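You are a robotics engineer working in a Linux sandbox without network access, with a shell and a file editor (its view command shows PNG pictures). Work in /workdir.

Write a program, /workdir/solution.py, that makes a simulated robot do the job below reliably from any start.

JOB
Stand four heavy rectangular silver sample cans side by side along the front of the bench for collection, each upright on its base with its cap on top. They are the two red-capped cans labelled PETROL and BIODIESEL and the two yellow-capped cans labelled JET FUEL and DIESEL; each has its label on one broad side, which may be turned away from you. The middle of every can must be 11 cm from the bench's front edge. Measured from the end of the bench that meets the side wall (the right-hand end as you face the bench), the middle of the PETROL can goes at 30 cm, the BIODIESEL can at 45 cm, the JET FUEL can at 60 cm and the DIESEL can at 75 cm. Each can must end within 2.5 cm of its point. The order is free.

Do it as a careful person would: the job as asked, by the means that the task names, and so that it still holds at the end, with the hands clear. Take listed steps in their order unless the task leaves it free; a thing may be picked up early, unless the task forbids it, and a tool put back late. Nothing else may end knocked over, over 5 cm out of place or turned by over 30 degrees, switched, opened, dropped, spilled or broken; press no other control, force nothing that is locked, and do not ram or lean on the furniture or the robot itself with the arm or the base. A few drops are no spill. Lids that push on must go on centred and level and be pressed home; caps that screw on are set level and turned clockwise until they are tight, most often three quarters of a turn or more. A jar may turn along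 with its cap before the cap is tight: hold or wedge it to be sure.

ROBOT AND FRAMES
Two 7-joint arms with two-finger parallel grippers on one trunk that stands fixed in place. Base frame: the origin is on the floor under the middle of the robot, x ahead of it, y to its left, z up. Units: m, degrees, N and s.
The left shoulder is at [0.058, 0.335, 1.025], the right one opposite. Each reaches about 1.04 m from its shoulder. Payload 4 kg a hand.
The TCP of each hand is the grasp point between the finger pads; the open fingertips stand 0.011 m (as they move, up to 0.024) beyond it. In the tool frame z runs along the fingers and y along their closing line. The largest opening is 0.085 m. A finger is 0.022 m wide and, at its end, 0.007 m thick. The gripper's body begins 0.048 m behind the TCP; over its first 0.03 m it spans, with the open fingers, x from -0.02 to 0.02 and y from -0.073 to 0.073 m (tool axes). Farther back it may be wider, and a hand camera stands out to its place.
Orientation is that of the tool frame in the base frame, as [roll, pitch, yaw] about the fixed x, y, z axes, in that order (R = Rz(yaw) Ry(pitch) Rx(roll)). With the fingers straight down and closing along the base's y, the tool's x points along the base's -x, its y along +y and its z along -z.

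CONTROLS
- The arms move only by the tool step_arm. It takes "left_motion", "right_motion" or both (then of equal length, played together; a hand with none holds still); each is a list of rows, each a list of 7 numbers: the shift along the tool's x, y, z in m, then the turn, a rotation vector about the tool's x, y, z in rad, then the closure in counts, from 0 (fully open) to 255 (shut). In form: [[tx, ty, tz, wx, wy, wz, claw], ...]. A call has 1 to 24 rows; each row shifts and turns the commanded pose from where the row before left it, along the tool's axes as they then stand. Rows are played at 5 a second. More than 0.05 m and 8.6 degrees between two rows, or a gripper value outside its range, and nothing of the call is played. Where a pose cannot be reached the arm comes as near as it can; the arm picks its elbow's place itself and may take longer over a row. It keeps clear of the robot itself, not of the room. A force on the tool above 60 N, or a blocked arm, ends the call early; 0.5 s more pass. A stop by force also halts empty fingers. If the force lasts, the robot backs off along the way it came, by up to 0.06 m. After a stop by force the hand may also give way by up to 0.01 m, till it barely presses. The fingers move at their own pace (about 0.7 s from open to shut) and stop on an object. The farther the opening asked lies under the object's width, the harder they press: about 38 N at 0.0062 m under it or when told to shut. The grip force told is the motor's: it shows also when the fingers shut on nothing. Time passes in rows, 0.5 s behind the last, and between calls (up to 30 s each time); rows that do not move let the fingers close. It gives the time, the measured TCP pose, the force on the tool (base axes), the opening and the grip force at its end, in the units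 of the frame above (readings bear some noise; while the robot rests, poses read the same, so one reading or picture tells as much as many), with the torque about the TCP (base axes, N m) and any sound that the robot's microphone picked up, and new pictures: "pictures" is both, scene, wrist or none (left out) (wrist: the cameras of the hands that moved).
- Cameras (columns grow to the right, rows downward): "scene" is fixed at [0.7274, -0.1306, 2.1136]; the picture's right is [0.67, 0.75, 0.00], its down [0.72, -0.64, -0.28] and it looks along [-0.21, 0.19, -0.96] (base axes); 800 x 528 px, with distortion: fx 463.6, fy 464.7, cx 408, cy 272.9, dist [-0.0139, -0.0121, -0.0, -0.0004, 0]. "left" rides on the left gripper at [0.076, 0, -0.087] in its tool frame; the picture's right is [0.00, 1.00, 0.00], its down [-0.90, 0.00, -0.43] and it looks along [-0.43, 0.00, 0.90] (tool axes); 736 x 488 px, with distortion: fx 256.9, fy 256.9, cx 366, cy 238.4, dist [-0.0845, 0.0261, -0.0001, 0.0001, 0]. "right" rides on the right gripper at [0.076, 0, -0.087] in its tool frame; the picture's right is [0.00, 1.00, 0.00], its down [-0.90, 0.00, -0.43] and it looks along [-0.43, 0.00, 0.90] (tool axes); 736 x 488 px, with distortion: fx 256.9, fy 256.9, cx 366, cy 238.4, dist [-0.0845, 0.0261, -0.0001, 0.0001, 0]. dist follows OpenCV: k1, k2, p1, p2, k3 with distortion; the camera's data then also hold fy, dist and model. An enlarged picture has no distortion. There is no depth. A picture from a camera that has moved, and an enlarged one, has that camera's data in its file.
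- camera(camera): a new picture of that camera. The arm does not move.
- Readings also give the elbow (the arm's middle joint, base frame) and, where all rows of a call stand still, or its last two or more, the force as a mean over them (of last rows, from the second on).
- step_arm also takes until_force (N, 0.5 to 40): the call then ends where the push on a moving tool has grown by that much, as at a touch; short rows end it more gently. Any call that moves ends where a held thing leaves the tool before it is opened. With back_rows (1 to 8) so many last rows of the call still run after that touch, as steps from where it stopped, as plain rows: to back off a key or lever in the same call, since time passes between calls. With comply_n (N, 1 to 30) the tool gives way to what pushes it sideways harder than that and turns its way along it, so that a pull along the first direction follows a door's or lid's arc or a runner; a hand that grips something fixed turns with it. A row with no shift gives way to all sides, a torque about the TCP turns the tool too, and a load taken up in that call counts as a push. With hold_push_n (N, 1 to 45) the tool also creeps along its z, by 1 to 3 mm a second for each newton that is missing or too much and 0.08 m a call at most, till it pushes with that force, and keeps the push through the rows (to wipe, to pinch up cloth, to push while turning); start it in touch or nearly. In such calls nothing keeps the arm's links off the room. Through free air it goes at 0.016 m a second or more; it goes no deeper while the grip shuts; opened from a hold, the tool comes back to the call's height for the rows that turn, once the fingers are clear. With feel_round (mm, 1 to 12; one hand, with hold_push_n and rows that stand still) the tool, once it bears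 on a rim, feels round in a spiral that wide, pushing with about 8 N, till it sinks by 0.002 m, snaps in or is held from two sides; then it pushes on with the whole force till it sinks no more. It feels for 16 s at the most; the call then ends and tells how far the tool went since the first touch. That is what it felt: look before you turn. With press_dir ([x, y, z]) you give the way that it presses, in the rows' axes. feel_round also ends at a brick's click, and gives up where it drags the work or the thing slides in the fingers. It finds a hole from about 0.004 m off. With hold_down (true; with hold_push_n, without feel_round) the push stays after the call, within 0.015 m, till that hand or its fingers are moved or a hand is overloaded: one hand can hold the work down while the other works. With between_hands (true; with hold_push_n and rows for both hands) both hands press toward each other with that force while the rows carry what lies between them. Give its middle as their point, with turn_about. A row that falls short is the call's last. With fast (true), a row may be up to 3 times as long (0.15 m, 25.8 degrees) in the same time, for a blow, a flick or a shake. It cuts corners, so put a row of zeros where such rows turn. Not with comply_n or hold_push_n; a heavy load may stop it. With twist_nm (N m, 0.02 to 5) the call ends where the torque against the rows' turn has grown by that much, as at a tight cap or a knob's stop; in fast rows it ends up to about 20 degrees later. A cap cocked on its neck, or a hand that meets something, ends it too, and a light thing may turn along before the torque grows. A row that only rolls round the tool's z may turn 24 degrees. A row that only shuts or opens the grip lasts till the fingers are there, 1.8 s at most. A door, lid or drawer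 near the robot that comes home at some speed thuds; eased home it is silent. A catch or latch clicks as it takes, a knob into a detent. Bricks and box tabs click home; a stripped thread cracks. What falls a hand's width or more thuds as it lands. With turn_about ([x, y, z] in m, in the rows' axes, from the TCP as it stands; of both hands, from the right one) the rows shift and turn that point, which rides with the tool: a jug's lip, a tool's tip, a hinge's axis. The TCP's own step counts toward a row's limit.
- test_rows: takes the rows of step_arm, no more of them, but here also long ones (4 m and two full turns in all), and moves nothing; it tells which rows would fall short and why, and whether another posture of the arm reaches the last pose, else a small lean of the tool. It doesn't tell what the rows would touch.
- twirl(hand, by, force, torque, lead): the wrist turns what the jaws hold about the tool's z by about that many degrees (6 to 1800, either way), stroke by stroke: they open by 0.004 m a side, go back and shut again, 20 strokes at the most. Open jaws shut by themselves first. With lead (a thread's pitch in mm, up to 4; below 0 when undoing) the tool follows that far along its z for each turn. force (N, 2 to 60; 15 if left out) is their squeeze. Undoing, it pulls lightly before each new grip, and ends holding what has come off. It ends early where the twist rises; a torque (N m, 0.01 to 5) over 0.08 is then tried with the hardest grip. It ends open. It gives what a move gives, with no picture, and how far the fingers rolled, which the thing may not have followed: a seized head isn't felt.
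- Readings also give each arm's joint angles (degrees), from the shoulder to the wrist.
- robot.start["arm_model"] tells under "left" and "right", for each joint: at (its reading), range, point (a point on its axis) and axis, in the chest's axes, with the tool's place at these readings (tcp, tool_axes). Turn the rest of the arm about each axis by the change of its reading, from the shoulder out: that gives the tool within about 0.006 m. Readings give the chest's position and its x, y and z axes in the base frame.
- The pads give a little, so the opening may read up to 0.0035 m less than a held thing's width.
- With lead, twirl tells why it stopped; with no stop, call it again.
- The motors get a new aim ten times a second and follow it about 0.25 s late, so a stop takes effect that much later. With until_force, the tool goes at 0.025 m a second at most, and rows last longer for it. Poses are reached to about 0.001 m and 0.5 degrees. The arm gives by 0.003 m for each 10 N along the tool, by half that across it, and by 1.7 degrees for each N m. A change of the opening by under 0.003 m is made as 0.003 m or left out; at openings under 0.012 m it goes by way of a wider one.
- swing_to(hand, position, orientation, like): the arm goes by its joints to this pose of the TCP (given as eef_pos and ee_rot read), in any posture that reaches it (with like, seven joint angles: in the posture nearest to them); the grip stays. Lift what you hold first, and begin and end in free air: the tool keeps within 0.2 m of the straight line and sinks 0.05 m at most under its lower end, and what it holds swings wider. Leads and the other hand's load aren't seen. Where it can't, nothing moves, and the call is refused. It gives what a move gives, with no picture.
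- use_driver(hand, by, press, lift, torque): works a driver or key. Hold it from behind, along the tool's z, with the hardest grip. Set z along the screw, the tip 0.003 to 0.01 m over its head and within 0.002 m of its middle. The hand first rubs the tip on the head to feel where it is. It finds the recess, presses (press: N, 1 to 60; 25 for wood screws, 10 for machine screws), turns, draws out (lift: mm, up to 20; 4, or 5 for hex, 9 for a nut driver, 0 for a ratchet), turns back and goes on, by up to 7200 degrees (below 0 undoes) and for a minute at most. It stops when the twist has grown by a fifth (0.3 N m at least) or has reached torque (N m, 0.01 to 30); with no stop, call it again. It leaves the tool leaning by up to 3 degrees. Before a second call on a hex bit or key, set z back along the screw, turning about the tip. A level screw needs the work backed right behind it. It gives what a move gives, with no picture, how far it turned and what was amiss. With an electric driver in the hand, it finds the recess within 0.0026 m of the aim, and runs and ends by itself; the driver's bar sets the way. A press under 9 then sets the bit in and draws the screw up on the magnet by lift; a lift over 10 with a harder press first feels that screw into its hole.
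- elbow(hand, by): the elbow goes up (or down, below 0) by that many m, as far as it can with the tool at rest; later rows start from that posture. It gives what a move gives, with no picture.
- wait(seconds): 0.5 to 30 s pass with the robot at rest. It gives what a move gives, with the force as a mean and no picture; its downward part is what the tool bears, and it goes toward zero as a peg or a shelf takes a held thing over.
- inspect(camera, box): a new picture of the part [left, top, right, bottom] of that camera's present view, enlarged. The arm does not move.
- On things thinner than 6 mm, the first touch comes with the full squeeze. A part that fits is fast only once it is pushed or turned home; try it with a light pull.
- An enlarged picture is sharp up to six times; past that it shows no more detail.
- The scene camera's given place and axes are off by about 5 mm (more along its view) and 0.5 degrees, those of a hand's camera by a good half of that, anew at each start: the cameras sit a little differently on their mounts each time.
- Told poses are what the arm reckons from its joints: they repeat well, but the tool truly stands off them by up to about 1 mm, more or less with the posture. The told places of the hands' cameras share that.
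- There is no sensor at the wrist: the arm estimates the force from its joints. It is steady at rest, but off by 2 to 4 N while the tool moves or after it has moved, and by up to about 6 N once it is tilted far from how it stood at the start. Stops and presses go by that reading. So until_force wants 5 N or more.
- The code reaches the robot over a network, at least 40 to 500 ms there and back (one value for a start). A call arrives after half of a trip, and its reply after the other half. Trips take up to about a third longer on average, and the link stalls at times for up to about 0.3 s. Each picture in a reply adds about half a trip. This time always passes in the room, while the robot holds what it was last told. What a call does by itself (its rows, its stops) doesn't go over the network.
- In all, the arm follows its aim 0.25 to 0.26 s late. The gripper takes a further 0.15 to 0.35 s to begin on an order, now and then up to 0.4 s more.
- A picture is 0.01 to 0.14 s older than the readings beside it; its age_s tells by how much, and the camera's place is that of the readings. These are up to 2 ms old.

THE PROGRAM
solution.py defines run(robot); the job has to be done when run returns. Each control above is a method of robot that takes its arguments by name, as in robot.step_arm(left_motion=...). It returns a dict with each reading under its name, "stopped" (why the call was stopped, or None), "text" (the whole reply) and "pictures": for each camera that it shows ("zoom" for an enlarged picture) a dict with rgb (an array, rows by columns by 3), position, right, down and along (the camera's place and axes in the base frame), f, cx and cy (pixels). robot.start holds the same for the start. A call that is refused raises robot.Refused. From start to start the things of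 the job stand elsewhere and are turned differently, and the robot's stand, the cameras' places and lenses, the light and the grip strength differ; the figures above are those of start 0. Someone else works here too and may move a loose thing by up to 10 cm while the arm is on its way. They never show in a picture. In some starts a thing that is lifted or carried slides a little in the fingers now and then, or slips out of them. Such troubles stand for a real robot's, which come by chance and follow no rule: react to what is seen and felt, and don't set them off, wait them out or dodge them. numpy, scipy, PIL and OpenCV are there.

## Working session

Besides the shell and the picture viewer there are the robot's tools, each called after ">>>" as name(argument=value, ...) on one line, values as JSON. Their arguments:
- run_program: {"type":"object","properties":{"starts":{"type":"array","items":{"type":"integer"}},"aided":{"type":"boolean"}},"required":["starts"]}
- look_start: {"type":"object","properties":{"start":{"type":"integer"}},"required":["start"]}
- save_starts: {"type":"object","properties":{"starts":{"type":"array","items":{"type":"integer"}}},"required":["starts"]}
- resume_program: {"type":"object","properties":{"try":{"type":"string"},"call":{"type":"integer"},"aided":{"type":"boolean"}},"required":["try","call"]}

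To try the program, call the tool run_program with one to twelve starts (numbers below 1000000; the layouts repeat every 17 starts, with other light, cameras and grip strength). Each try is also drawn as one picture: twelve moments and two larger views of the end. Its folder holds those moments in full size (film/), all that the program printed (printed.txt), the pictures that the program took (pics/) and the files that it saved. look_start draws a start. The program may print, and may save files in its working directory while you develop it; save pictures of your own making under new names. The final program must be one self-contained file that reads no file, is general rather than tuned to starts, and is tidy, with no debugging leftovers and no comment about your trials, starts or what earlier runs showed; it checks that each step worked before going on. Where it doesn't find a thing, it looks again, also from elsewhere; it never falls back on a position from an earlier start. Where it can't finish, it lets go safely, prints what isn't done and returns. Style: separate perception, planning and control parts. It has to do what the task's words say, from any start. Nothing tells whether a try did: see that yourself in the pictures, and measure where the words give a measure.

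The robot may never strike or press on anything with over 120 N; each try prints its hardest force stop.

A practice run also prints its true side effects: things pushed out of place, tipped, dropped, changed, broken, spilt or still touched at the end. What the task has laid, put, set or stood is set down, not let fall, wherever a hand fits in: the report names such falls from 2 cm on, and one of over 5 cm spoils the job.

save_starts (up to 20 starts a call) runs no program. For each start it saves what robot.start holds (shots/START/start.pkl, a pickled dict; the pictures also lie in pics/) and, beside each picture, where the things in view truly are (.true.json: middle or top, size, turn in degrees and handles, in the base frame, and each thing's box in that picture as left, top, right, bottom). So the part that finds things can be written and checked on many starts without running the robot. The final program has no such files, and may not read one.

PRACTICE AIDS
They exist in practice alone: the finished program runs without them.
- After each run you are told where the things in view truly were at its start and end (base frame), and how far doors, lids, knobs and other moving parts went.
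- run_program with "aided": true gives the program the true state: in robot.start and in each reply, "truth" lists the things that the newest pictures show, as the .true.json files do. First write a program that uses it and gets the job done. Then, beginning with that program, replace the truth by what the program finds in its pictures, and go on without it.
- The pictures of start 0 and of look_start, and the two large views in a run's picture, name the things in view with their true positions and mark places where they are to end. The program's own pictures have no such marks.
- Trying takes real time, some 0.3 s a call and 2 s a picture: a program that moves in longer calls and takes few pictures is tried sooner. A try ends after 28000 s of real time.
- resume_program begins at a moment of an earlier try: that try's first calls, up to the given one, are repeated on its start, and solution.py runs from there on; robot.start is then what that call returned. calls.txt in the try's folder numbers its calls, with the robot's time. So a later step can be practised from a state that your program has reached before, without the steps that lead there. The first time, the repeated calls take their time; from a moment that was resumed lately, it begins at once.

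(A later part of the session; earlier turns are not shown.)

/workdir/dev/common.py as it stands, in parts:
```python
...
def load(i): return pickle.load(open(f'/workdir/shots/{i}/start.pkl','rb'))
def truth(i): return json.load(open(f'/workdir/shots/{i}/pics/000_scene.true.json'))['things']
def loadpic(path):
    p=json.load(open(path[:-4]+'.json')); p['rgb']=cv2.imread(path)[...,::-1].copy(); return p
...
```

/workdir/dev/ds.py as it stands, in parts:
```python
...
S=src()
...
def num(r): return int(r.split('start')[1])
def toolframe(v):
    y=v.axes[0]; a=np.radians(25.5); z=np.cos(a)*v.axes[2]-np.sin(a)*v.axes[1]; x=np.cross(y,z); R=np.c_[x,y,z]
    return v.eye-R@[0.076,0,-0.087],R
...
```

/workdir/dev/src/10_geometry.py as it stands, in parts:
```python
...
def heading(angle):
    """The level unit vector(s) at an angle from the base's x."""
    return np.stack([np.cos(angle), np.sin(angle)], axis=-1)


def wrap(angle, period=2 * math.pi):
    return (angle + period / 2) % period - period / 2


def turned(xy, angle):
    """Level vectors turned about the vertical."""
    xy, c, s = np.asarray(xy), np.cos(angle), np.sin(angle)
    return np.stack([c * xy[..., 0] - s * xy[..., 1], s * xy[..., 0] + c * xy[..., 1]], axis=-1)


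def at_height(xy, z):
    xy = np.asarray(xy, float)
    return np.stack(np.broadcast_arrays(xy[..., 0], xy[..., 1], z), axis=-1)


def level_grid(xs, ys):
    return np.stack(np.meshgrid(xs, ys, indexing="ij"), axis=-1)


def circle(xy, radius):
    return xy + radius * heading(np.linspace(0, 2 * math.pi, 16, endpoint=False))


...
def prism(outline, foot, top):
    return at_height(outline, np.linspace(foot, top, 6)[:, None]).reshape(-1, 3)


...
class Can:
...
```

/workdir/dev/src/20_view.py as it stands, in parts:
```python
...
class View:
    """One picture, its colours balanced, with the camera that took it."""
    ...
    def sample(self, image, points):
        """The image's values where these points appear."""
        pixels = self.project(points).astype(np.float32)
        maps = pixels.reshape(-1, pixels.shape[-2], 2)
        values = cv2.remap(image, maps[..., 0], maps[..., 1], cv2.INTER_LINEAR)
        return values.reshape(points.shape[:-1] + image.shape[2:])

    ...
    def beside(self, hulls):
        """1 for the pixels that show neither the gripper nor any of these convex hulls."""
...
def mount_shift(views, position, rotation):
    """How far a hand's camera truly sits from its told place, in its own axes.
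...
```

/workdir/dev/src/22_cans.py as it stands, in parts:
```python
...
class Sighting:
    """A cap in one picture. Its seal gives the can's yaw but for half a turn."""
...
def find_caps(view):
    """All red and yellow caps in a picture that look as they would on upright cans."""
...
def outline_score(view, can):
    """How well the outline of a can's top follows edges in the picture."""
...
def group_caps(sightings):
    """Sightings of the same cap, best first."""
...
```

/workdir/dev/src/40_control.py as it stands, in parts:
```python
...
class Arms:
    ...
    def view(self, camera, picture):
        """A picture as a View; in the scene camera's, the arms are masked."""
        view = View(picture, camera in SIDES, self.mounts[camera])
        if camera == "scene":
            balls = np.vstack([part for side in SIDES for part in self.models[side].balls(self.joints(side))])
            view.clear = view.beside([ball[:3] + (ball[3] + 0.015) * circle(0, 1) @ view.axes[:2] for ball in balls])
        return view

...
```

```bash
cd /workdir/dev; cat src/40_control.py src/41_survey.py src/42_carry.py src/50_job.py
```

```text
# ---------------------------------------------------------------------------
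# Control
# ---------------------------------------------------------------------------

OPEN, SHUT = 0, 255
SAG = 0.003
MOST_ROWS = 24


class Trouble(Exception):
    """A step did not go as planned."""


class Arms:
    """The robot's two arms and its cameras."""

    def __init__(self, robot):
        self.robot, self.state = robot, robot.start
        self.models = {side: ArmModel(robot.start, side) for side in SIDES}
        self.claw = dict.fromkeys(SIDES, OPEN)
        self.mounts = {camera: np.zeros(3) for camera in (*SIDES, "scene")}

    def reading(self, side, name):
        return np.array(self.state[f"{side}_{name}"], float)

    def pose(self, side):
        rotation = Rotation.from_euler("xyz", self.reading(side, "ee_rot"), degrees=True)
        return Pose(self.reading(side, "eef_pos"), rotation.as_matrix())

    def joints(self, side):
        return np.radians(self.reading(side, "joint angles"))

    def call(self, control, **arguments):
        try:
            return getattr(self.robot, control)(**arguments)
        except self.robot.Refused as refusal:
            raise Trouble(f"{control} was refused: {refusal}") from refusal

    def rows(self, side, steps):
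        return [[*map(float, np.concatenate(a.step_to(b))), self.claw[side]]
                for a, b in zip([self.pose(side), *steps], steps)]

    def play(self, ways, length=0.04, degrees=7, pictures="none", **options):
        """Lead hands through their poses. Returns why the robot stopped early, or None."""
        steps = {side: in_steps([self.pose(side), *way], length, degrees) for side, way in ways.items()}
        count = max(map(len, steps.values()))
        steps = {side: way + way[-1:] * (count - len(way)) for side, way in steps.items()}
        for first in range(0, count, MOST_ROWS):
            parts = {side: way[first:first + MOST_ROWS] for side, way in steps.items()}
            motions = {f"{side}_motion": self.rows(side, part) for side, part in parts.items()}
            shown = pictures if first + MOST_ROWS >= count else "none"
            self.state = self.call("step_arm", **motions, pictures=shown, **options)
            if self.state["stopped"]:
                return self.state["stopped"]
            if not all(self.pose(side).near(part[-1], 0.008, 2.5) for side, part in parts.items()):
                return "a hand fell short of its way"
        return None

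    def go(self, ways, **options):
        """As play, where nothing should be in the way."""
        stopped = self.play(ways, **options)
        if stopped:
            raise Trouble(stopped)

    def grip(self, side, claw):
        """Open or shut the fingers; gives their opening."""
        self.claw[side] = claw
        self.state = self.call("step_arm", **{f"{side}_motion": [[0, 0, 0, 0, 0, 0, claw]]})
        return float(self.reading(side, "grip_width"))

    def force_at_rest(self, side):
        self.state = self.call("wait", seconds=0.5)
        return self.reading(side, "contact_force")

    def swing_home(self):
        """Bring each arm up into free air, and from there by its joints to its home pose and posture."""
        for side, model in self.models.items():
            rise = THING_TOP + 0.03 - self.pose(side).position[2]
            if rise > 0:
                self.play({side: [self.pose(side).shifted(rise * UP)]})
            if abs(self.joints(side) - model.home).max() > math.radians(5):
                self.state = self.call(
                    "swing_to", hand=side, position=HOME[side].position.tolist(), like=np.degrees(model.home).tolist(),
                    orientation=Rotation.from_matrix(HOME[side].rotation).as_euler("xyz", degrees=True).tolist())
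                if not self.pose(side).near(HOME[side], 0.02, 5):
                    raise Trouble(f"the {side} arm did not get home")

    def view(self, camera, picture):
        """A picture as a View; in the scene camera's, the arms are masked."""
        view = View(picture, camera in SIDES, self.mounts[camera])
        if camera == "scene":
            balls = np.vstack([part for side in SIDES for part in self.models[side].balls(self.joints(side))])
            view.clear = view.beside([ball[:3] + (ball[3] + 0.015) * circle(0, 1) @ view.axes[:2] for ball in balls])
        return view

    def views(self):
        """The pictures of the last move, by camera."""
        return {camera: self.view(camera, picture) for camera, picture in self.state["pictures"].items()}

    def scene(self):
        return self.view("scene", self.call("camera", camera="scene")["pictures"]["scene"])

    def enlarged(self, camera, box):
        return self.view(camera, self.call("inspect", camera=camera, box=box)["pictures"]["zoom"])


class Surveyor:
    """Leads the cameras over the bench and keeps the picture of the world up to date."""

    def __init__(self, arms):
        self.arms = arms
        self.world = None
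        self.calibrated = False

    def visit(self, lookout, **options):
        self.arms.go({side: [pose] for side, pose in lookout.items()}, **options)

    def take_pictures(self, lookouts):
        """(lookout, camera, view) for the hands at each lookout, and last for the scene with the hands at home."""
        shots = []
        for lookout in lookouts:
            self.visit(lookout, pictures="wrist")
            shots += [(lookout, camera, view) for camera, view in self.arms.views().items()]
        if not self.calibrated:
            self.calibrate(shots)
        self.visit(HOME, pictures="scene")
        return shots + [(HOME, "scene", self.arms.views()["scene"])]

    def calibrate(self, shots):
        for side in SIDES:
            views, pose = [view for _, camera, view in shots[::-1] if camera == side], self.arms.pose(side)
            self.arms.mounts[side] = mount_shift(views, pose.position, pose.rotation)
            for view in views:
                view.eye = view.eye + self.arms.mounts[side] @ view.axes
        self.calibrated = True

    def read_labels(self, world, shots):
        """Enlarge the labels of unnamed cans, the best views first."""
        chances = [(legibility(view, can, world) * (1.0 if view.on_hand else 0.5), can, lookout, camera, view)
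                   for can in world.cans if can.name is None for lookout, camera, view in shots]
        for chance, can, lookout, camera, view in sorted(chances, key=lambda entry: -entry[0]):
            if can.name is None and chance > 0.03:
                self.visit(lookout)
                can.name = read_name(self.arms.enlarged(camera, label_box(view, can)), can)
                name_the_rest(world.cans)
        if chances:
            self.visit(HOME)

    def look(self, lookouts):
        """One round of the lookouts. Returns whether it showed the four cans by name, and nothing unexplained."""
        shots = self.take_pictures(lookouts)
        views = [view for _, _, view in shots]
        found, offset = find_cans(views[:-1], views[-1])
        self.arms.mounts["scene"] += views[-1].axes @ offset
        bench = self.world.bench if self.world else find_bench(views)
        if bench is None:
            return False
        cans = two_of_each(found)
        world = World(bench, cans, find_things(views, cans))
        world.stray = max(stray_colour(view, world) for view in views)
        if len(found) == len(cans):
            pass_names_on(self.world.cans if self.world else [], cans)
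        self.read_labels(world, shots)
        self.world = world
        return len(found) == len(cans) == len(ROW) and all(can.name for can in cans) and world.stray < STRAY_AREA

    def survey(self):
        """The world as it is now. Where something is amiss, look again, also from elsewhere."""
        for lookouts in (LOOKOUTS, LOOKOUTS + SPARE_LOOKOUTS, SPARE_LOOKOUTS + LOOKOUTS):
            complete = self.look(lookouts)
            self.arms.swing_home()
            if complete:
                break
        return self.world


class Slip(Trouble):
    """The can has slid in the fingers or left them, and is on the bench."""


class Carrier:
    """Carries out one move. Whatever happens, it stands the can on the bench and brings the open hand home."""

    def __init__(self, arms, world, move):
        self.arms, self.world, self.move = arms, world, move
        self.side, self.can, self.grip = move.arm.side, move.can, move.grip
        self.track = move.track[1:]
        self.force_empty = None

    def run(self):
        try:
            self.arms.go({self.side: self.move.way_in()[:-1]}, pictures="both")
            self.look_closely()
            for _ in range(5):
                if self.take_along():
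                    return
                self.look_closely()
            raise Trouble("the can slipped again and again")
        finally:
            self.withdraw()

    def take_along(self):
        """From hovering over the can to hovering over it again. Returns whether it got to the track's end."""
        try:
            self.reach_down()
            self.pick_up()
            self.carry()
        except Slip as slip:
            print(f"{self.can}: {slip}")
        finally:
            self.put_down()
            self.rise()
        return len(self.track) == 0

    def holds(self):
        return (self.arms.claw[self.side] == SHUT
                and abs(self.arms.reading(self.side, "grip_width") - self.grip.width) < 0.006)

    def hangs_free(self):
        load = self.arms.force_at_rest(self.side) - self.force_empty
        return self.holds() and -load[2] > 0.6 * CAN_WEIGHT

    def check_bench(self, views):
        if has_changed(views.values(), self.world):
            raise Trouble("something on the bench has moved")

    def look_closely(self):
        """Take the can's exact place from the hovering hand's picture."""
        views, can = self.arms.views(), self.can
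        caps = [cap for cap in find_caps(views[self.side]) if cap.colour == can.colour
                and np.linalg.norm(cap.xy - can.cap) < 0.016 and abs(wrap(cap.yaw - can.yaw, math.pi)) < 0.15]
        if not caps:
            raise Trouble("the can is not where it was seen")
        can.yaw += wrap(caps[0].yaw - can.yaw, math.pi)
        can.xy = caps[0].xy - CAP_OFFSET * heading(can.yaw)
        if self.world.room(self.move.way_in()[-1].hand_balls(), can) < 0.001:
            raise Trouble("there is no room for the fingers")
        self.check_bench(views)

    def reach_down(self):
        self.arms.go({self.side: self.move.way_in()[1:]}, length=0.02, until_force=10, pictures="both")
        self.check_bench(self.arms.views())

    def pick_up(self):
        self.force_empty = self.arms.force_at_rest(self.side)
        self.arms.grip(self.side, SHUT)
        if not self.holds():
            raise Trouble("the fingers did not close on the can")
        self.arms.play({self.side: [self.arms.pose(self.side).shifted((LIFT + SAG) * UP)]}, length=0.005)
        if not self.hangs_free():
            raise Slip("the can did not come up")

    def carry(self):
        """Go slowly along the track, leg by leg. Stop at any touch, and go on only while the can hangs free."""
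        for _ in range(10):
            leg = self.track[:16]
            stopped = self.arms.play({self.side: [self.grip.pose(stand[:2], stand[2], LIFT) for stand in leg]},
                                     length=0.025, degrees=6, until_force=7, pictures="scene")
            views = self.arms.views()
            self.can.xy, self.can.yaw = self.grip.stand(self.arms.pose(self.side))
            apart = np.hypot(np.linalg.norm(leg[:, :2] - self.can.xy, axis=1), 0.06 * wrap(leg[:, 2] - self.can.yaw))
            self.track = self.track[apart.argmin() + (apart.min() < 0.005) if stopped else len(leg):]
            if not self.hangs_free():
                raise Slip("the can no longer hangs free in the fingers")
            if len(self.track) == 0:
                return
            self.check_bench(views)
        raise Trouble("the hand was stopped again and again")

    def put_down(self):
        """Lower the can until the bench takes its weight, then open the fingers."""
        for _ in range(3):
            pose = self.arms.pose(self.side)
            height = pose.position[2] - self.grip.tcp[2]
            if not self.holds() or height < 0.005 or not self.hangs_free():
                break
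            self.arms.play({self.side: [pose.shifted(-(height + 0.008) * UP)]}, length=0.004, until_force=8)
        if self.arms.claw[self.side] == SHUT and self.arms.grip(self.side, OPEN) < 0.08:
            self.arms.grip(self.side, OPEN)

    def rise(self):
        """Draw the open fingers back off the can, with pictures if it has to be taken again."""
        hover = self.grip.hover(self.arms.pose(self.side))
        self.arms.go({self.side: [hover]}, length=0.015, pictures="both" if len(self.track) else "none")

    def withdraw(self):
        self.arms.go({self.side: [self.grip.above(self.arms.pose(self.side), self.move.arm.shoulder), HOME[self.side]]})
        self.arms.swing_home()


# ---------------------------------------------------------------------------
# The job
# ---------------------------------------------------------------------------

MOST_ROUNDS = 20


def not_done(world, within):
    """What is still amiss, in words."""
    if world is None:
        return ["the bench was not found"]
    named = {can.name: can for can in world.cans}
    return [f"the {name} can was not found upright" if name not in named
            else f"the {name} can stands {100 * world.miss(named[name]):.1f} cm from its point"
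            for name in ROW if name not in named or world.miss(named[name]) >= within]


def run(robot):
    arms = Arms(robot)
    surveyor, planner = Surveyor(arms), Planner(arms.models)
    idle = 0
    for rounds_left in range(MOST_ROUNDS, -1, -1):
        move = None
        try:
            arms.swing_home()
            world = surveyor.survey()
            if not not_done(world, NEAR_ENOUGH) or not rounds_left:
                break
            move = planner.next_move(world) if world else None
            if move:
                Carrier(arms, world, move).run()
        except Trouble as trouble:
            print(f"{move.can if move else 'Survey'}: {trouble}")
            if move:
                planner.failed(move)
        idle = 0 if move else idle + 1
        if idle == 2:
            break
    amiss = not_done(surveyor.world, TOLERANCE - 0.004)
    print("Not done: " + "; ".join(amiss) if amiss else "All four cans stand on their points.")
```

```bash
cd /workdir; ls runs/011_start38 runs/011_start38/pics | head -150; cat dev/ds.py dev/common.py dev/mont.py; ls dev; ls shots
```

```text
runs/011_start38:
calls.txt
film
film.png
log.txt
pics
printed.txt
solution.py

runs/011_start38/pics:
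000_left.json
000_left.png
000_right.json
000_right.png
000_scene.json
000_scene.png
007_left.json
007_left.png
007_right.json
007_right.png
008_left.json
008_left.png
008_right.json
008_right.png
010_left.json
010_left.png
010_right.json
010_right.png
011_scene.json
011_scene.png
014_zoom.json
014_zoom.png
016_zoom.json
016_zoom.png
022_right.json
022_right.png
022_scene.json
022_scene.png
023_right.json
023_right.png
023_scene.json
023_scene.png
029_scene.json
029_scene.png
039_left.json
039_left.png
039_right.json
039_right.png
040_left.json
040_left.png
040_right.json
040_right.png
042_left.json
042_left.png
042_right.json
042_right.png
043_scene.json
043_scene.png
047_right.json
047_right.png
047_scene.json
047_scene.png
048_right.json
048_right.png
048_scene.json
048_scene.png
054_scene.json
054_scene.png
063_left.json
063_left.png
063_right.json
063_right.png
065_left.json
065_left.png
065_right.json
065_right.png
066_left.json
066_left.png
066_right.json
066_right.png
067_scene.json
067_scene.png
070_left.json
070_left.png
070_scene.json
070_scene.png
071_left.json
071_left.png
071_scene.json
071_scene.png
076_scene.json
076_scene.png
078_scene.json
078_scene.png
086_left.json
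086_left.png
086_right.json
086_right.png
087_left.json
087_left.png
087_right.json
087_right.png
088_left.json
088_left.png
088_right.json
088_right.png
089_scene.json
089_scene.png
092_left.json
092_left.png
092_scene.json
092_scene.png
093_left.json
093_left.png
093_scene.json
093_scene.png
098_scene.json
098_scene.png
107_left.json
107_left.png
107_right.json
107_right.png
108_left.json
108_left.png
108_right.json
108_right.png
109_left.json
109_left.png
109_right.json
109_right.png
110_scene.json
110_scene.png
113_left.json
113_left.png
113_scene.json
113_scene.png
114_left.json
114_left.png
114_scene.json
114_scene.png
119_scene.json
119_scene.png
127_left.json
127_left.png
127_right.json
127_right.png
128_left.json
128_left.png
128_right.json
128_right.png
import glob,re,sys,time,os,numpy as np,cv2
sys.path.insert(0,'/workdir/dev')
from common import loadpic,truth,load
np.set_printoptions(precision=3,suppress=True,linewidth=200)
import types
def src():
    m=types.ModuleType('sol'); sys.modules['sol']=m
    exec(compile(''.join(open(f).read() for f in sorted(glob.glob('/workdir/dev/src/*.py'))),'sol','exec'),m.__dict__); return m
S=src()
RUNS=sorted(glob.glob('/workdir/runs/00[78]_start*'),key=lambda r:int(r.split('start')[1]))
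def views(r):
    return [S.View(loadpic(f),'scene' not in f) for f in sorted(glob.glob(r+'/pics/*.png')) if '/000_' not in f]
NAMES=['DIESEL','PETROL','JET FUEL','BIODIESEL']
def cans(n):
    return [S.Can(S.ROW[nm][0],np.array(t['centre'][:2]),np.radians(t['yaw']),nm) for t,nm in zip(truth(n%17),NAMES)]
def num(r): return int(r.split('start')[1])
def toolframe(v):
    y=v.axes[0]; a=np.radians(25.5); z=np.cos(a)*v.axes[2]-np.sin(a)*v.axes[1]; x=np.cross(y,z); R=np.c_[x,y,z]
    return v.eye-R@[0.076,0,-0.087],R
def cviews(r):
    vs=views(r); sh=[]
    for g in (vs[1:4],vs[4:7]):
        s=S.mount_shift(g,*toolframe(g[0])); sh.append(s)
        for v in g: v.eye=v.eye+s@v.axes
    return vs,sh
import numpy as np, cv2, json, pickle
from scipy.spatial.transform import Rotation as Rot
def load(i): return pickle.load(open(f'/workdir/shots/{i}/start.pkl','rb'))
def truth(i): return json.load(open(f'/workdir/shots/{i}/pics/000_scene.true.json'))['things']
def loadpic(path):
    p=json.load(open(path[:-4]+'.json')); p['rgb']=cv2.imread(path)[...,::-1].copy(); return p
def KD(p):
    K=np.array([[p['f'],0,p['cx']],[0,p.get('fy',p['f']),p['cy']],[0,0,1.]]); D=np.array(p.get('dist',np.zeros(5)),float)
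    R=np.array([p['right'],p['down'],p['along']],float); return K,D,R,np.array(p['position'],float)
def proj(p,X):
    K,D,R,c=KD(p); X=np.asarray(X,float); q=(X.reshape(-1,3)-c)@R.T
    return cv2.projectPoints(q,np.zeros(3),np.zeros(3),K,D)[0].reshape(X.shape[:-1]+(2,))
def back(p,uv,z):
    K,D,R,c=KD(p); n=cv2.undistortPoints(np.asarray(uv,float).reshape(-1,1,2),K,D).reshape(-1,2)
    d=np.c_[n,np.ones(len(n))]@R; return c+d*((z-c[2])/d[:,2])[:,None]
def ortho(p,z,x0=0.3,x1=1.3,y0=-0.7,y1=0.8,res=0.002):
    xs=np.arange(x1,x0,-res); ys=np.arange(y1,y0,-res)
    X=np.stack(np.broadcast_arrays(xs[:,None],ys[None,:],z),-1)
    uv=proj(p,X).astype(np.float32)
    return cv2.remap(p['rgb'],uv[...,0],uv[...,1],cv2.INTER_LINEAR)
import sys,cv2,numpy as np
def mont(ims,out,cols=2,w=700):
    ims=[cv2.imread(i) if isinstance(i,str) else i for i in ims]
    h=int(w*0.663); g=[cv2.resize(i,(w,h),interpolation=cv2.INTER_AREA) for i in ims]
    while len(g)%cols: g.append(g[0]*0)
    cv2.imwrite(out,np.vstack([np.hstack(g[k:k+cols]) for k in range(0,len(g),cols)]))
if __name__=='__main__':
    mont(sys.argv[3:],'/workdir/dev/o.png',int(sys.argv[1]),int(sys.argv[2]))
build.sh
common.py
ds.py
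e1.py
e2.py
e3.py
e4.py
exp_labels.py
explib.py
kin.py
m0.png
m1.png
m2.png
m3.png
m4.png
mont.py
o.png
score.py
sim.py
src
t1.py
t10.py
t11.py
t12.py
t13.py
t14.py
t2.py
t3.py
t4.py
t5.py
t6.py
t7.py
t8.py
t9.py
tail.py
0
1
10
11
12
13
14
15
16
2
3
4
5
6
7
8
9
```

```bash
cd /workdir/dev; P=../runs/011_start38/pics; python3 mont.py 2 736 $P/086_left.png $P/086_right.png $P/087_left.png $P/087_right.png $P/088_left.png $P/088_right.png; cat $P/086_left.json; ls ../runs/011_start38/pics | grep true | head
```

```text
{"position": [0.548, 0.2686, 1.4516], "right": [0.0041, -1.0, -0.0023], "down": [-0.9993, -0.004, -0.0377], "along": [0.0377, 0.0024, -0.9993], "f": 256.9, "cx": 366.0, "cy": 238.4, "fy": 256.9, "dist": [-0.0845, 0.0261, -0.0001, 0.0001, 0], "model": "radial", "age_s": 0.027}
```

View /workdir/dev/o.png

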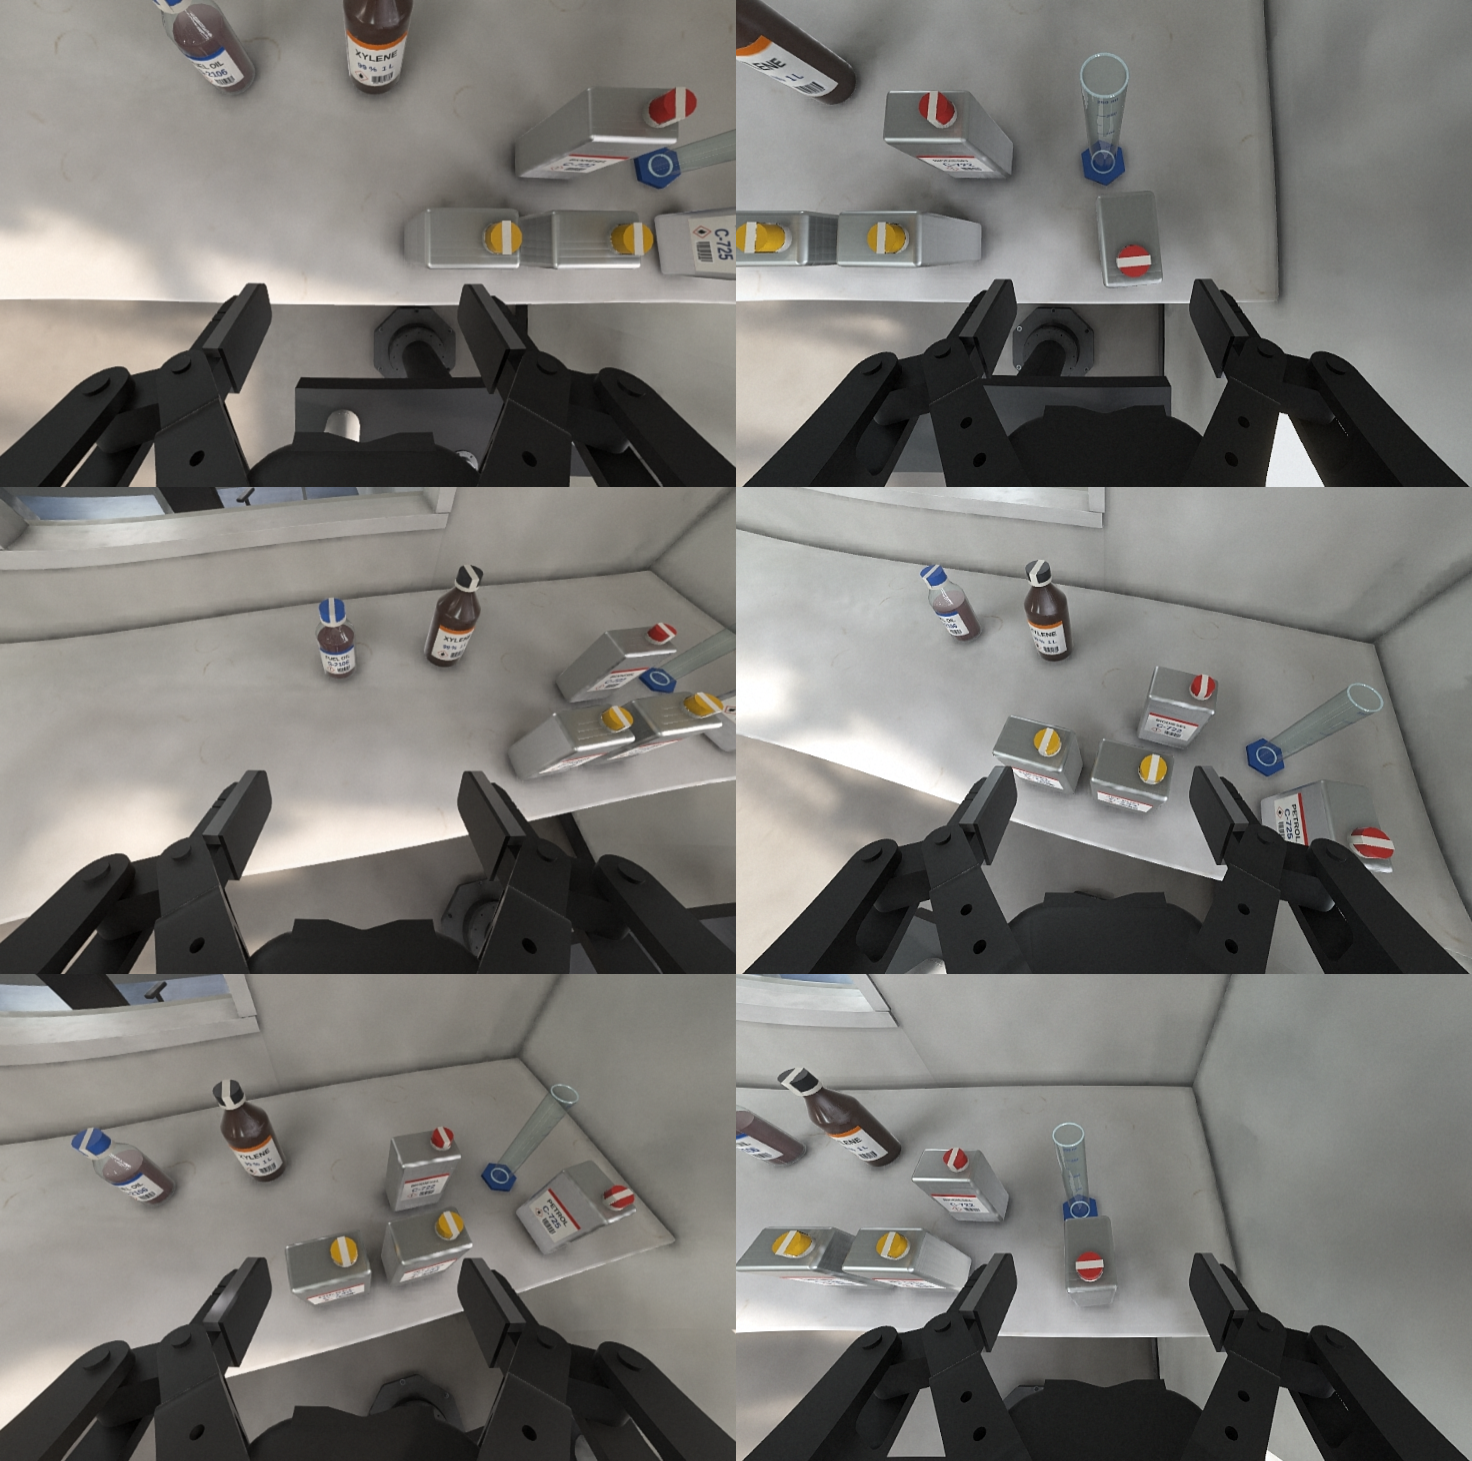

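```bash
cd /workdir/dev; cat > flipdata.py <<'EOF'
from ds import *
import pickle,ast
out=[]
for r in sorted(glob.glob('/workdir/runs/0*_start*')):
    n=num(r); tag=r.split('/')[-1]
    T=[(np.array(t['centre'][:2]),np.radians(t['yaw'])) for t in truth(n%17)][:4]
    if os.path.exists(r+'/log.txt'):
        for l in open(r+'/log.txt'):
            if l.strip().startswith('truth'):
                T+=[(np.array(c[:2]),np.radians(y)) for c,y,_ in ast.literal_eval(l.strip()[6:])]
    fs=sorted(glob.glob(r+'/pics/*_left.png'))
    both=[f[:-9] for f in fs if os.path.exists(f[:-9]+'_right.png') and '/000_' not in f]
    if len(both)<3 or int(tag[:3])<7: continue
    sh={}
    for side in ('left','right'):
        g=[S.View(loadpic(b+'_%s.png'%side),True) for b in both[:3]][::-1]
        sh[side]=S.mount_shift(g,*toolframe(g[0]))
    for k in range(0,len(both)-2,3):
        files=[b+'_%s.png'%s for b in both[k:k+3] for s in ('left','right')]
        vs=[S.View(loadpic(f),True,sh['left' if 'left' in f else 'right']) for f in files]
        groups=S.group_caps([c for v in vs for c in S.find_caps(v)])
        G=[]
        for g in groups:
            cap=g[0].xy
            m=[(np.linalg.norm(xy+0.025*S.heading(y)-cap)+0.03*abs(S.wrap(y-g[0].yaw,np.pi)),y) for xy,y in T]
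            d,y=min(m)
            G.append(dict(yaw=y if d<0.015 else None,s=[(vs.index(s.view),s.colour,s.xy,s.yaw,s.fit) for s in g]))
        out.append(dict(tag=tag,files=files,sh=sh,groups=G))
pickle.dump(out,open('flip.pkl','wb'))
print(len(out),sum(len(o['groups']) for o in out),sum(g['yaw'] is None for o in out for g in o['groups']))
EOF
time python3 flipdata.py
cat > flip1.py <<'EOF'
from ds import *
import pickle
D=pickle.load(open('flip.pkl','rb'))
def each():
    for o in D:
        vs=[S.View(loadpic(f),True,o['sh']['left' if 'left' in f else 'right']) for f in o['files']]
        for g in o['groups']:
            if g['yaw'] is None: continue
            yield o,g['yaw'],[S.Sighting(vs[i],c,xy,y,f) for i,c,xy,y,f in g['s']]
if __name__=='__main__':
    R=[]
    for o,ty,ss in each():
        w=np.array([s.doubt for s in ss])**-2
        yaw=np.angle(w@np.exp(2j*np.array([s.yaw for s in ss])))/2
        yaw=ty+S.wrap(yaw-ty,np.pi)
        f=lambda y:np.array([S.outline_score(s.view,S.Can(s.colour,s.xy-0.025*S.heading(y),y)) for s in ss])
        m=f(yaw)-f(yaw+np.pi); R.append((m.sum(),o['tag'],o['files'][0][-12:-9],ss[0].xy,m))
    R.sort(key=lambda r:r[0])
    for r in R[:25]: print(*r)
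    print(np.percentile([r[0] for r in R],[5,25,50,75]), np.mean(np.concatenate([r[-1] for r in R])<0))
EOF
time python3 flip1.py
```

```text
44 176 0
-0.516126924753189 011_start38 086 [0.561 0.124] [-0.213 -0.041  0.041  0.177 -0.409 -0.072]
-0.23184196949005115 011_start38 107 [0.561 0.124] [-0.11   0.107  0.059  0.192 -0.412 -0.068]
0.10797156095504756 011_start33 152 [0.564 0.125] [ 0.122 -0.025  0.057  0.114 -0.592  0.432]
0.2762390434741975 011_start38 147 [0.562 0.124] [-0.178  0.08   0.024  0.245  0.105]
0.3599388 011_start42 084 [ 0.538 -0.202] [0.36]
0.36183304 011_start42 062 [ 0.538 -0.202] [0.362]
0.39077562 011_start42 106 [ 0.538 -0.202] [0.391]
0.6505237698554993 011_start42 106 [0.561 0.077] [-0.021  0.491 -0.244  0.     0.185  0.24 ]
0.6773908 011_start33 131 [ 0.561 -0.173] [0.294 0.384]
0.6783342 010_start0 086 [ 0.538 -0.201] [0.333 0.345]
0.6860960096120834 011_start42 007 [0.548 0.292] [0.189 0.075 0.422]
0.7032322 010_start0 104 [ 0.538 -0.201] [0.328 0.375]
0.7048144698143006 010_start0 207 [0.562 0.225] [ 0.506  0.385 -0.186]
0.7290933 010_start0 127 [ 0.538 -0.201] [0.398 0.331]
0.74633896 010_start0 184 [ 0.538 -0.201] [0.429 0.317]
0.75461113 010_start0 169 [ 0.539 -0.201] [0.422 0.333]
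0.75722736 010_start0 207 [ 0.538 -0.201] [0.424 0.333]
0.7740486234426498 011_start42 039 [0.548 0.292] [0.211 0.136 0.427]
0.7778363794088363 011_start42 062 [0.548 0.292] [0.232 0.127 0.419]
0.7844478 010_start0 145 [ 0.538 -0.201] [0.444 0.34 ]
0.8065803 011_start33 152 [ 0.561 -0.174] [0.41  0.397]
0.8206776 011_start18 007 [ 0.679 -0.168] [ 0.14  -0.032  0.253  0.46 ]
0.8471517533063888 011_start38 039 [0.566 0.298] [0.243 0.167 0.437]
0.8565086 009_start4 006 [ 0.526 -0.217] [0.577 0.279]
0.8681197136640548 011_start38 063 [0.566 0.298] [0.252 0.175 0.442]
[0.678 1.242 1.595 2.401] 0.04409857328145266
real	0m55.149s
user	0m53.947s
sys	0m1.555s

real	0m11.154s
user	0m11.211s
sys	0m0.120s
```

```bash
cd /workdir/dev; cat > flip2.py <<'EOF'
from flip1 import *
want=[('011_start38','086',0.124),('011_start33','152',0.125),('011_start42','106',0.077),('011_start42','007',0.292),('010_start0','207',0.225),('011_start18','007',-0.168),('011_start42','084',-0.202)]
rows=[]
for o,ty,ss in each():
    if not any(o['tag']==t and o['files'][0][-12:-9]==k and abs(ss[0].xy[1]-y)<0.01 for t,k,y in want): continue
    row=[]
    for s in ss:
        yaw=ty+S.wrap(s.yaw-ty,np.pi)
        g=S.level_grid(np.arange(-0.06,0.06,0.0008),np.arange(-0.1,0.1,0.0008))[...,::-1]
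        im=s.view.sample(s.view.rgb,S.at_height(s.xy+S.turned(g,yaw),S.BODY_TOP-0.002))
        im=np.clip(im*1.3,0,255).astype(np.uint8)[...,::-1].copy()
        for u in (-0.08,-0.03,0.03,0.08): cv2.line(im,(int((u+.1)/.0008),0),(int((u+.1)/.0008),12),(0,255,0) if u in(-0.08,0.03) else (0,0,255),1)
        row.append(np.pad(im,((2,2),(2,2),(0,0))))
    while len(row)<6: row.append(row[0]*0)
    rows.append(np.hstack(row[:6]))
cv2.imwrite('o.png',np.vstack(rows))
EOF
python3 flip2.py
```

```text
(no output)
```

View /workdir/dev/o.png

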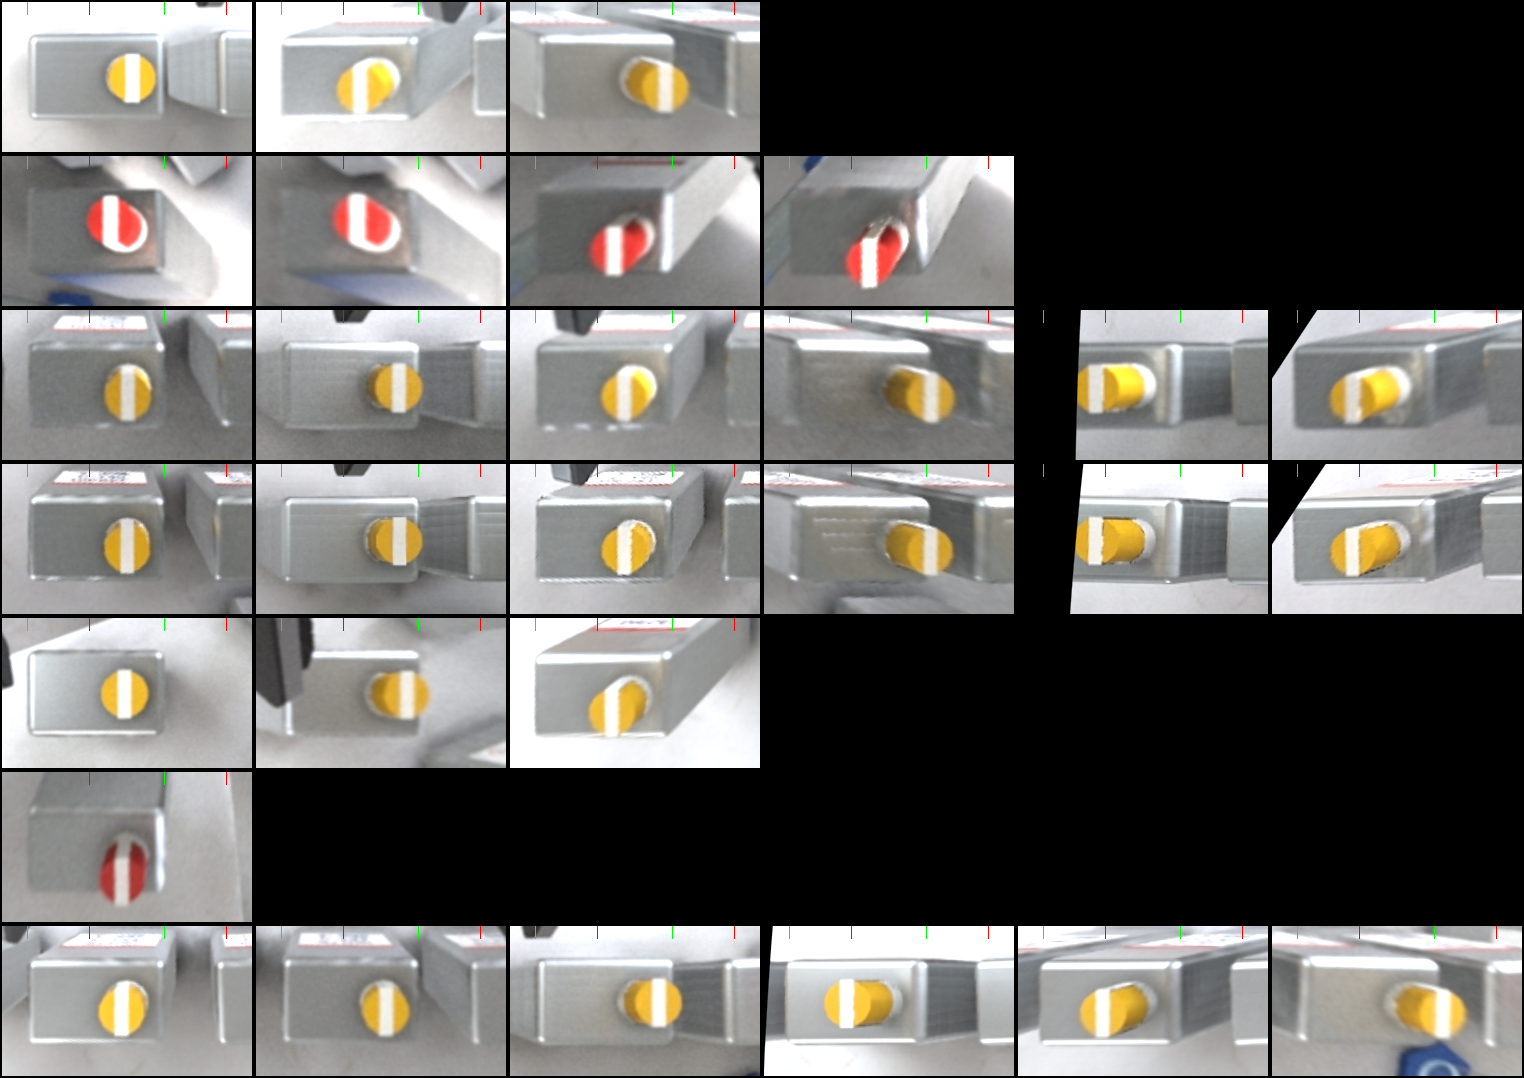

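```bash
cd /workdir/dev; cat > flip3.py <<'EOF'
from flip1 import *
from scipy import ndimage
def rough(s,yaw,lo,hi,cap,R=0.022):
    view=s.view
    clear=view.beside([S.prism(S.circle(s.xy,R),S.BODY_TOP,S.CAP_TOP)])
    g=S.level_grid(np.arange(lo,hi,0.001),np.linspace(-0.027,0.027,19))
    out=[]
    P=[S.at_height(s.xy+S.turned(g*[sg,1],yaw),S.BODY_TOP-0.002) for sg in (1,-1)]
    sh=np.log(view.grey+10)
    st=[];ok=[]
    for p in P:
        a=view.sample(sh,p); k=view.sample(clear,p)>0.99
        st.append(a[4:]-a[:-4]); ok.append(k[4:]&k[:-4])
    res=[]
    for a,k in zip(st,ok):
        n=k.sum(1)
        # mean signed step across the lanes in view
        m=abs((np.clip(a,-cap,cap)*k).sum(1))/np.maximum(n,4)
        res.append(m.max() if (n>=3).mean()>0.5 else None)
    return res
def rough2(s,yaw,lo,hi,cap,R=0.022):
    view=s.view
    clear=view.beside([S.prism(S.circle(s.xy,R),S.BODY_TOP,S.CAP_TOP)])
    g=S.level_grid(np.arange(lo,hi,0.001),np.linspace(-0.027,0.027,19))
    sh=np.log(view.grey+10); res=[]
    for sg in (1,-1):
        p=S.at_height(s.xy+S.turned(g*[sg,1],yaw),S.BODY_TOP-0.002)
        a=view.sample(sh,p); k=view.sample(clear,p)>0.99
        a=abs(a[4:]-a[:-4]); k=k[4:]&k[:-4]; n=k.sum(1)
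        m=(np.minimum(a,cap)*k).sum(1)/np.maximum(n,4)
        res.append(m.max() if (n>=3).mean()>0.5 else None)
    return res
if __name__=='__main__':
  data=list(each())
  for name,fn,args in [('signed',rough,(0.02,0.045,0.2)),('signed',rough,(0.02,0.06,0.2)),('signed',rough,(0.02,0.07,0.2)),('abs',rough2,(0.02,0.045,0.2)),('abs',rough2,(0.02,0.06,0.2)),('abs',rough2,(0.02,0.07,0.2)),('abs',rough2,(0.02,0.06,0.1))]:
    R=[]
    for o,ty,ss in data:
        m=[]
        for s in ss:
            yaw=ty+S.wrap(s.yaw-ty,np.pi)
            a,b=fn(s,yaw,*args); m.append(0 if a is None or b is None else a-b)
        m=np.array(m); R.append((m.sum(),o['tag'],o['files'][0][-12:-9],ss[0].xy,m))
    R.sort(key=lambda r:r[0]); allm=np.concatenate([r[-1] for r in R])
    print(name,args,np.percentile([r[0] for r in R],[5,25,50,75]),'neg',np.mean(allm<0).round(3),'min',allm.min().round(3),'zero',np.mean(allm==0).round(3))
    for r in R[:4]: print('   ',*r)
EOF
time python3 flip3.py
```

```text
signed (0.02, 0.045, 0.2) [0.202 0.352 0.52  0.608] neg 0.001 min -0.009 zero 0.075
    0.10909267715164475 011_start42 007 [0.548 0.292] [0.063 0.    0.046]
    0.12506482035675362 011_start42 062 [0.548 0.292] [0.088 0.    0.037]
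    0.1328403155008952 011_start42 039 [0.548 0.292] [0.084 0.    0.049]
    0.17204864441402373 011_start42 062 [ 0.538 -0.202] [0.172]
signed (0.02, 0.06, 0.2) [0.198 0.392 0.527 0.652] neg 0.001 min -0.009 zero 0.043
    0.10849622972718961 011_start42 007 [0.548 0.292] [0.063 0.    0.045]
    0.12506482035675362 011_start42 062 [0.548 0.292] [0.088 0.    0.037]
    0.1328403155008952 011_start42 039 [0.548 0.292] [0.084 0.    0.049]
    0.17010685696960867 010_start0 005 [ 0.818 -0.079] [0.018 0.094 0.027 0.022 0.009]
signed (0.02, 0.07, 0.2) [0.184 0.382 0.526 0.615] neg 0.017 min -0.05 zero 0.04
    0.10849622972718961 011_start42 007 [0.548 0.292] [0.063 0.    0.045]
    0.12506482035675362 011_start42 062 [0.548 0.292] [0.088 0.    0.037]
    0.12835846152943453 010_start0 005 [ 0.818 -0.079] [ 0.018  0.094  0.027  0.015 -0.026]
    0.1328403155008952 011_start42 039 [0.548 0.292] [0.084 0.    0.049]
abs (0.02, 0.045, 0.2) [0.244 0.391 0.522 0.642] neg 0.0 min 0.0 zero 0.075
    0.1091985969276695 011_start42 007 [0.548 0.292] [0.063 0.    0.046]
    0.13201585226652154 011_start42 062 [0.548 0.292] [0.092 0.    0.04 ]
    0.1352337996164958 011_start42 039 [0.548 0.292] [0.084 0.    0.051]
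    0.17204864441402373 011_start42 062 [ 0.538 -0.202] [0.172]
abs (0.02, 0.06, 0.2) [0.244 0.428 0.531 0.671] neg 0.0 min 0.0 zero 0.043
    0.10892710318932167 011_start42 007 [0.548 0.292] [0.063 0.    0.045]
    0.13201585226652154 011_start42 062 [0.548 0.292] [0.092 0.    0.04 ]
    0.1352337996164958 011_start42 039 [0.548 0.292] [0.084 0.    0.051]
    0.17204864441402373 011_start42 062 [ 0.538 -0.202] [0.172]
abs (0.02, 0.07, 0.2) [0.23  0.411 0.525 0.653] neg 0.001 min -0.034 zero 0.04
    0.10892710318932167 011_start42 007 [0.548 0.292] [0.063 0.    0.045]
    0.13201585226652154 011_start42 062 [0.548 0.292] [0.092 0.    0.04 ]
    0.1352337996164958 011_start42 039 [0.548 0.292] [0.084 0.    0.051]
    0.17204864441402373 011_start42 062 [ 0.538 -0.202] [0.172]
abs (0.02, 0.06, 0.1) [0.133 0.208 0.268 0.342] neg 0.0 min 0.0 zero 0.043
    0.07204863514219012 011_start42 062 [ 0.538 -0.202] [0.072]
    0.07428448003037531 011_start42 084 [ 0.538 -0.202] [0.074]
    0.076065268171461 011_start42 106 [ 0.538 -0.202] [0.076]
    0.08392319883782001 011_start42 062 [0.548 0.292] [0.05  0.    0.034]
real	0m22.888s
user	0m19.770s
sys	0m2.683s
```

```bash
cd /workdir/dev; cat > flip4.py <<'EOF'
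from flip3 import *
import ast
res={'scene':[],'hand':[]}
for r in sorted(glob.glob('/workdir/runs/01*_start*'))+sorted(glob.glob('/workdir/runs/00[789]*_start*')):
    n=num(r); tag=r.split('/')[-1]
    T=[(np.array(t['centre'][:2]),np.radians(t['yaw'])) for t in truth(n%17)][:4]
    if os.path.exists(r+'/log.txt'):
        for l in open(r+'/log.txt'):
            if l.strip().startswith('truth'):
                T+=[(np.array(c[:2]),np.radians(y)) for c,y,_ in ast.literal_eval(l.strip()[6:])]
    sh=next((o['sh'] for o in D if o['tag']==tag),None)
    if sh is None: continue
    fs=sorted(glob.glob(r+'/pics/*.png'))
    for f in fs:
        if 'zoom' in f or '/000_' in f: continue
        b=f[:f.rindex('_')]; cam=f[f.rindex('_')+1:-4]
        has=[os.path.exists(b+'_%s.png'%c) for c in ('left','right','scene')]
        if cam=='scene' and (has[0] or has[1]): continue
        if cam!='scene' and not has[2]: continue
        v=S.View(loadpic(f),cam!='scene',sh.get(cam,np.zeros(3)))
        for s in S.find_caps(v):
            d,y=min((np.linalg.norm(xy+0.025*S.heading(y)-s.xy)+0.03*abs(S.wrap(y-s.yaw,np.pi)),y) for xy,y in T)
            if d>0.03: continue
            a,c=rough2(s,y+S.wrap(s.yaw-y,np.pi),0.02,0.06,0.2)
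            res['scene' if cam=='scene' else 'hand'].append((0 if a is None or c is None else a-c,f[14:],s.xy,np.linalg.norm(v.eye[:2]-s.xy)))
for k,R in res.items():
    R.sort(key=lambda r:r[0]); m=np.array([r[0] for r in R])
    print(k,len(R),np.percentile(m,[1,5,25,50]),(m<0).sum(),(m==0).sum())
    for r in R[:6]: print('  ',*r)
EOF
time python3 flip4.py
```

```text
scene 310 [0.015 0.041 0.097 0.151] 1 0
   -0.0037109715597970216 011_start38/pics/054_scene.png [ 0.542 -0.294] 0.48807802311150794
   0.006077352323030166 011_start33/pics/106_scene.png [ 0.704 -0.141] 0.24537126193110115
   0.006090214377955372 011_start33/pics/123_scene.png [ 0.563 -0.18 ] 0.10896183863742268
   0.014994291434610701 011_start33/pics/104_scene.png [ 0.719 -0.129] 0.2606661102769449
   0.016009521327520676 011_start45/pics/077_scene.png [ 0.697 -0.179] 0.16835739979327222
   0.023657422316701787 010_start0/pics/099_scene.png [ 0.799 -0.084] 0.0855807333055695
hand 103 [0.    0.    0.025 0.097] 0 26
   0 010_start0/pics/094_right.png [ 0.819 -0.08 ] 0.03604965477902247
   0 010_start0/pics/112_right.png [ 0.794 -0.078] 0.014178656576074497
   0 010_start0/pics/134_right.png [0.56  0.074] 0.1602717392837275
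   0 010_start0/pics/152_right.png [ 0.539 -0.202] 0.12634620269909547
   0 010_start0/pics/177_left.png [0.715 0.31 ] 0.01073600835073375
   0 010_start0/pics/191_left.png [0.716 0.309] 0.010584097338946297
real	0m34.159s
user	0m32.625s
sys	0m1.575s
```

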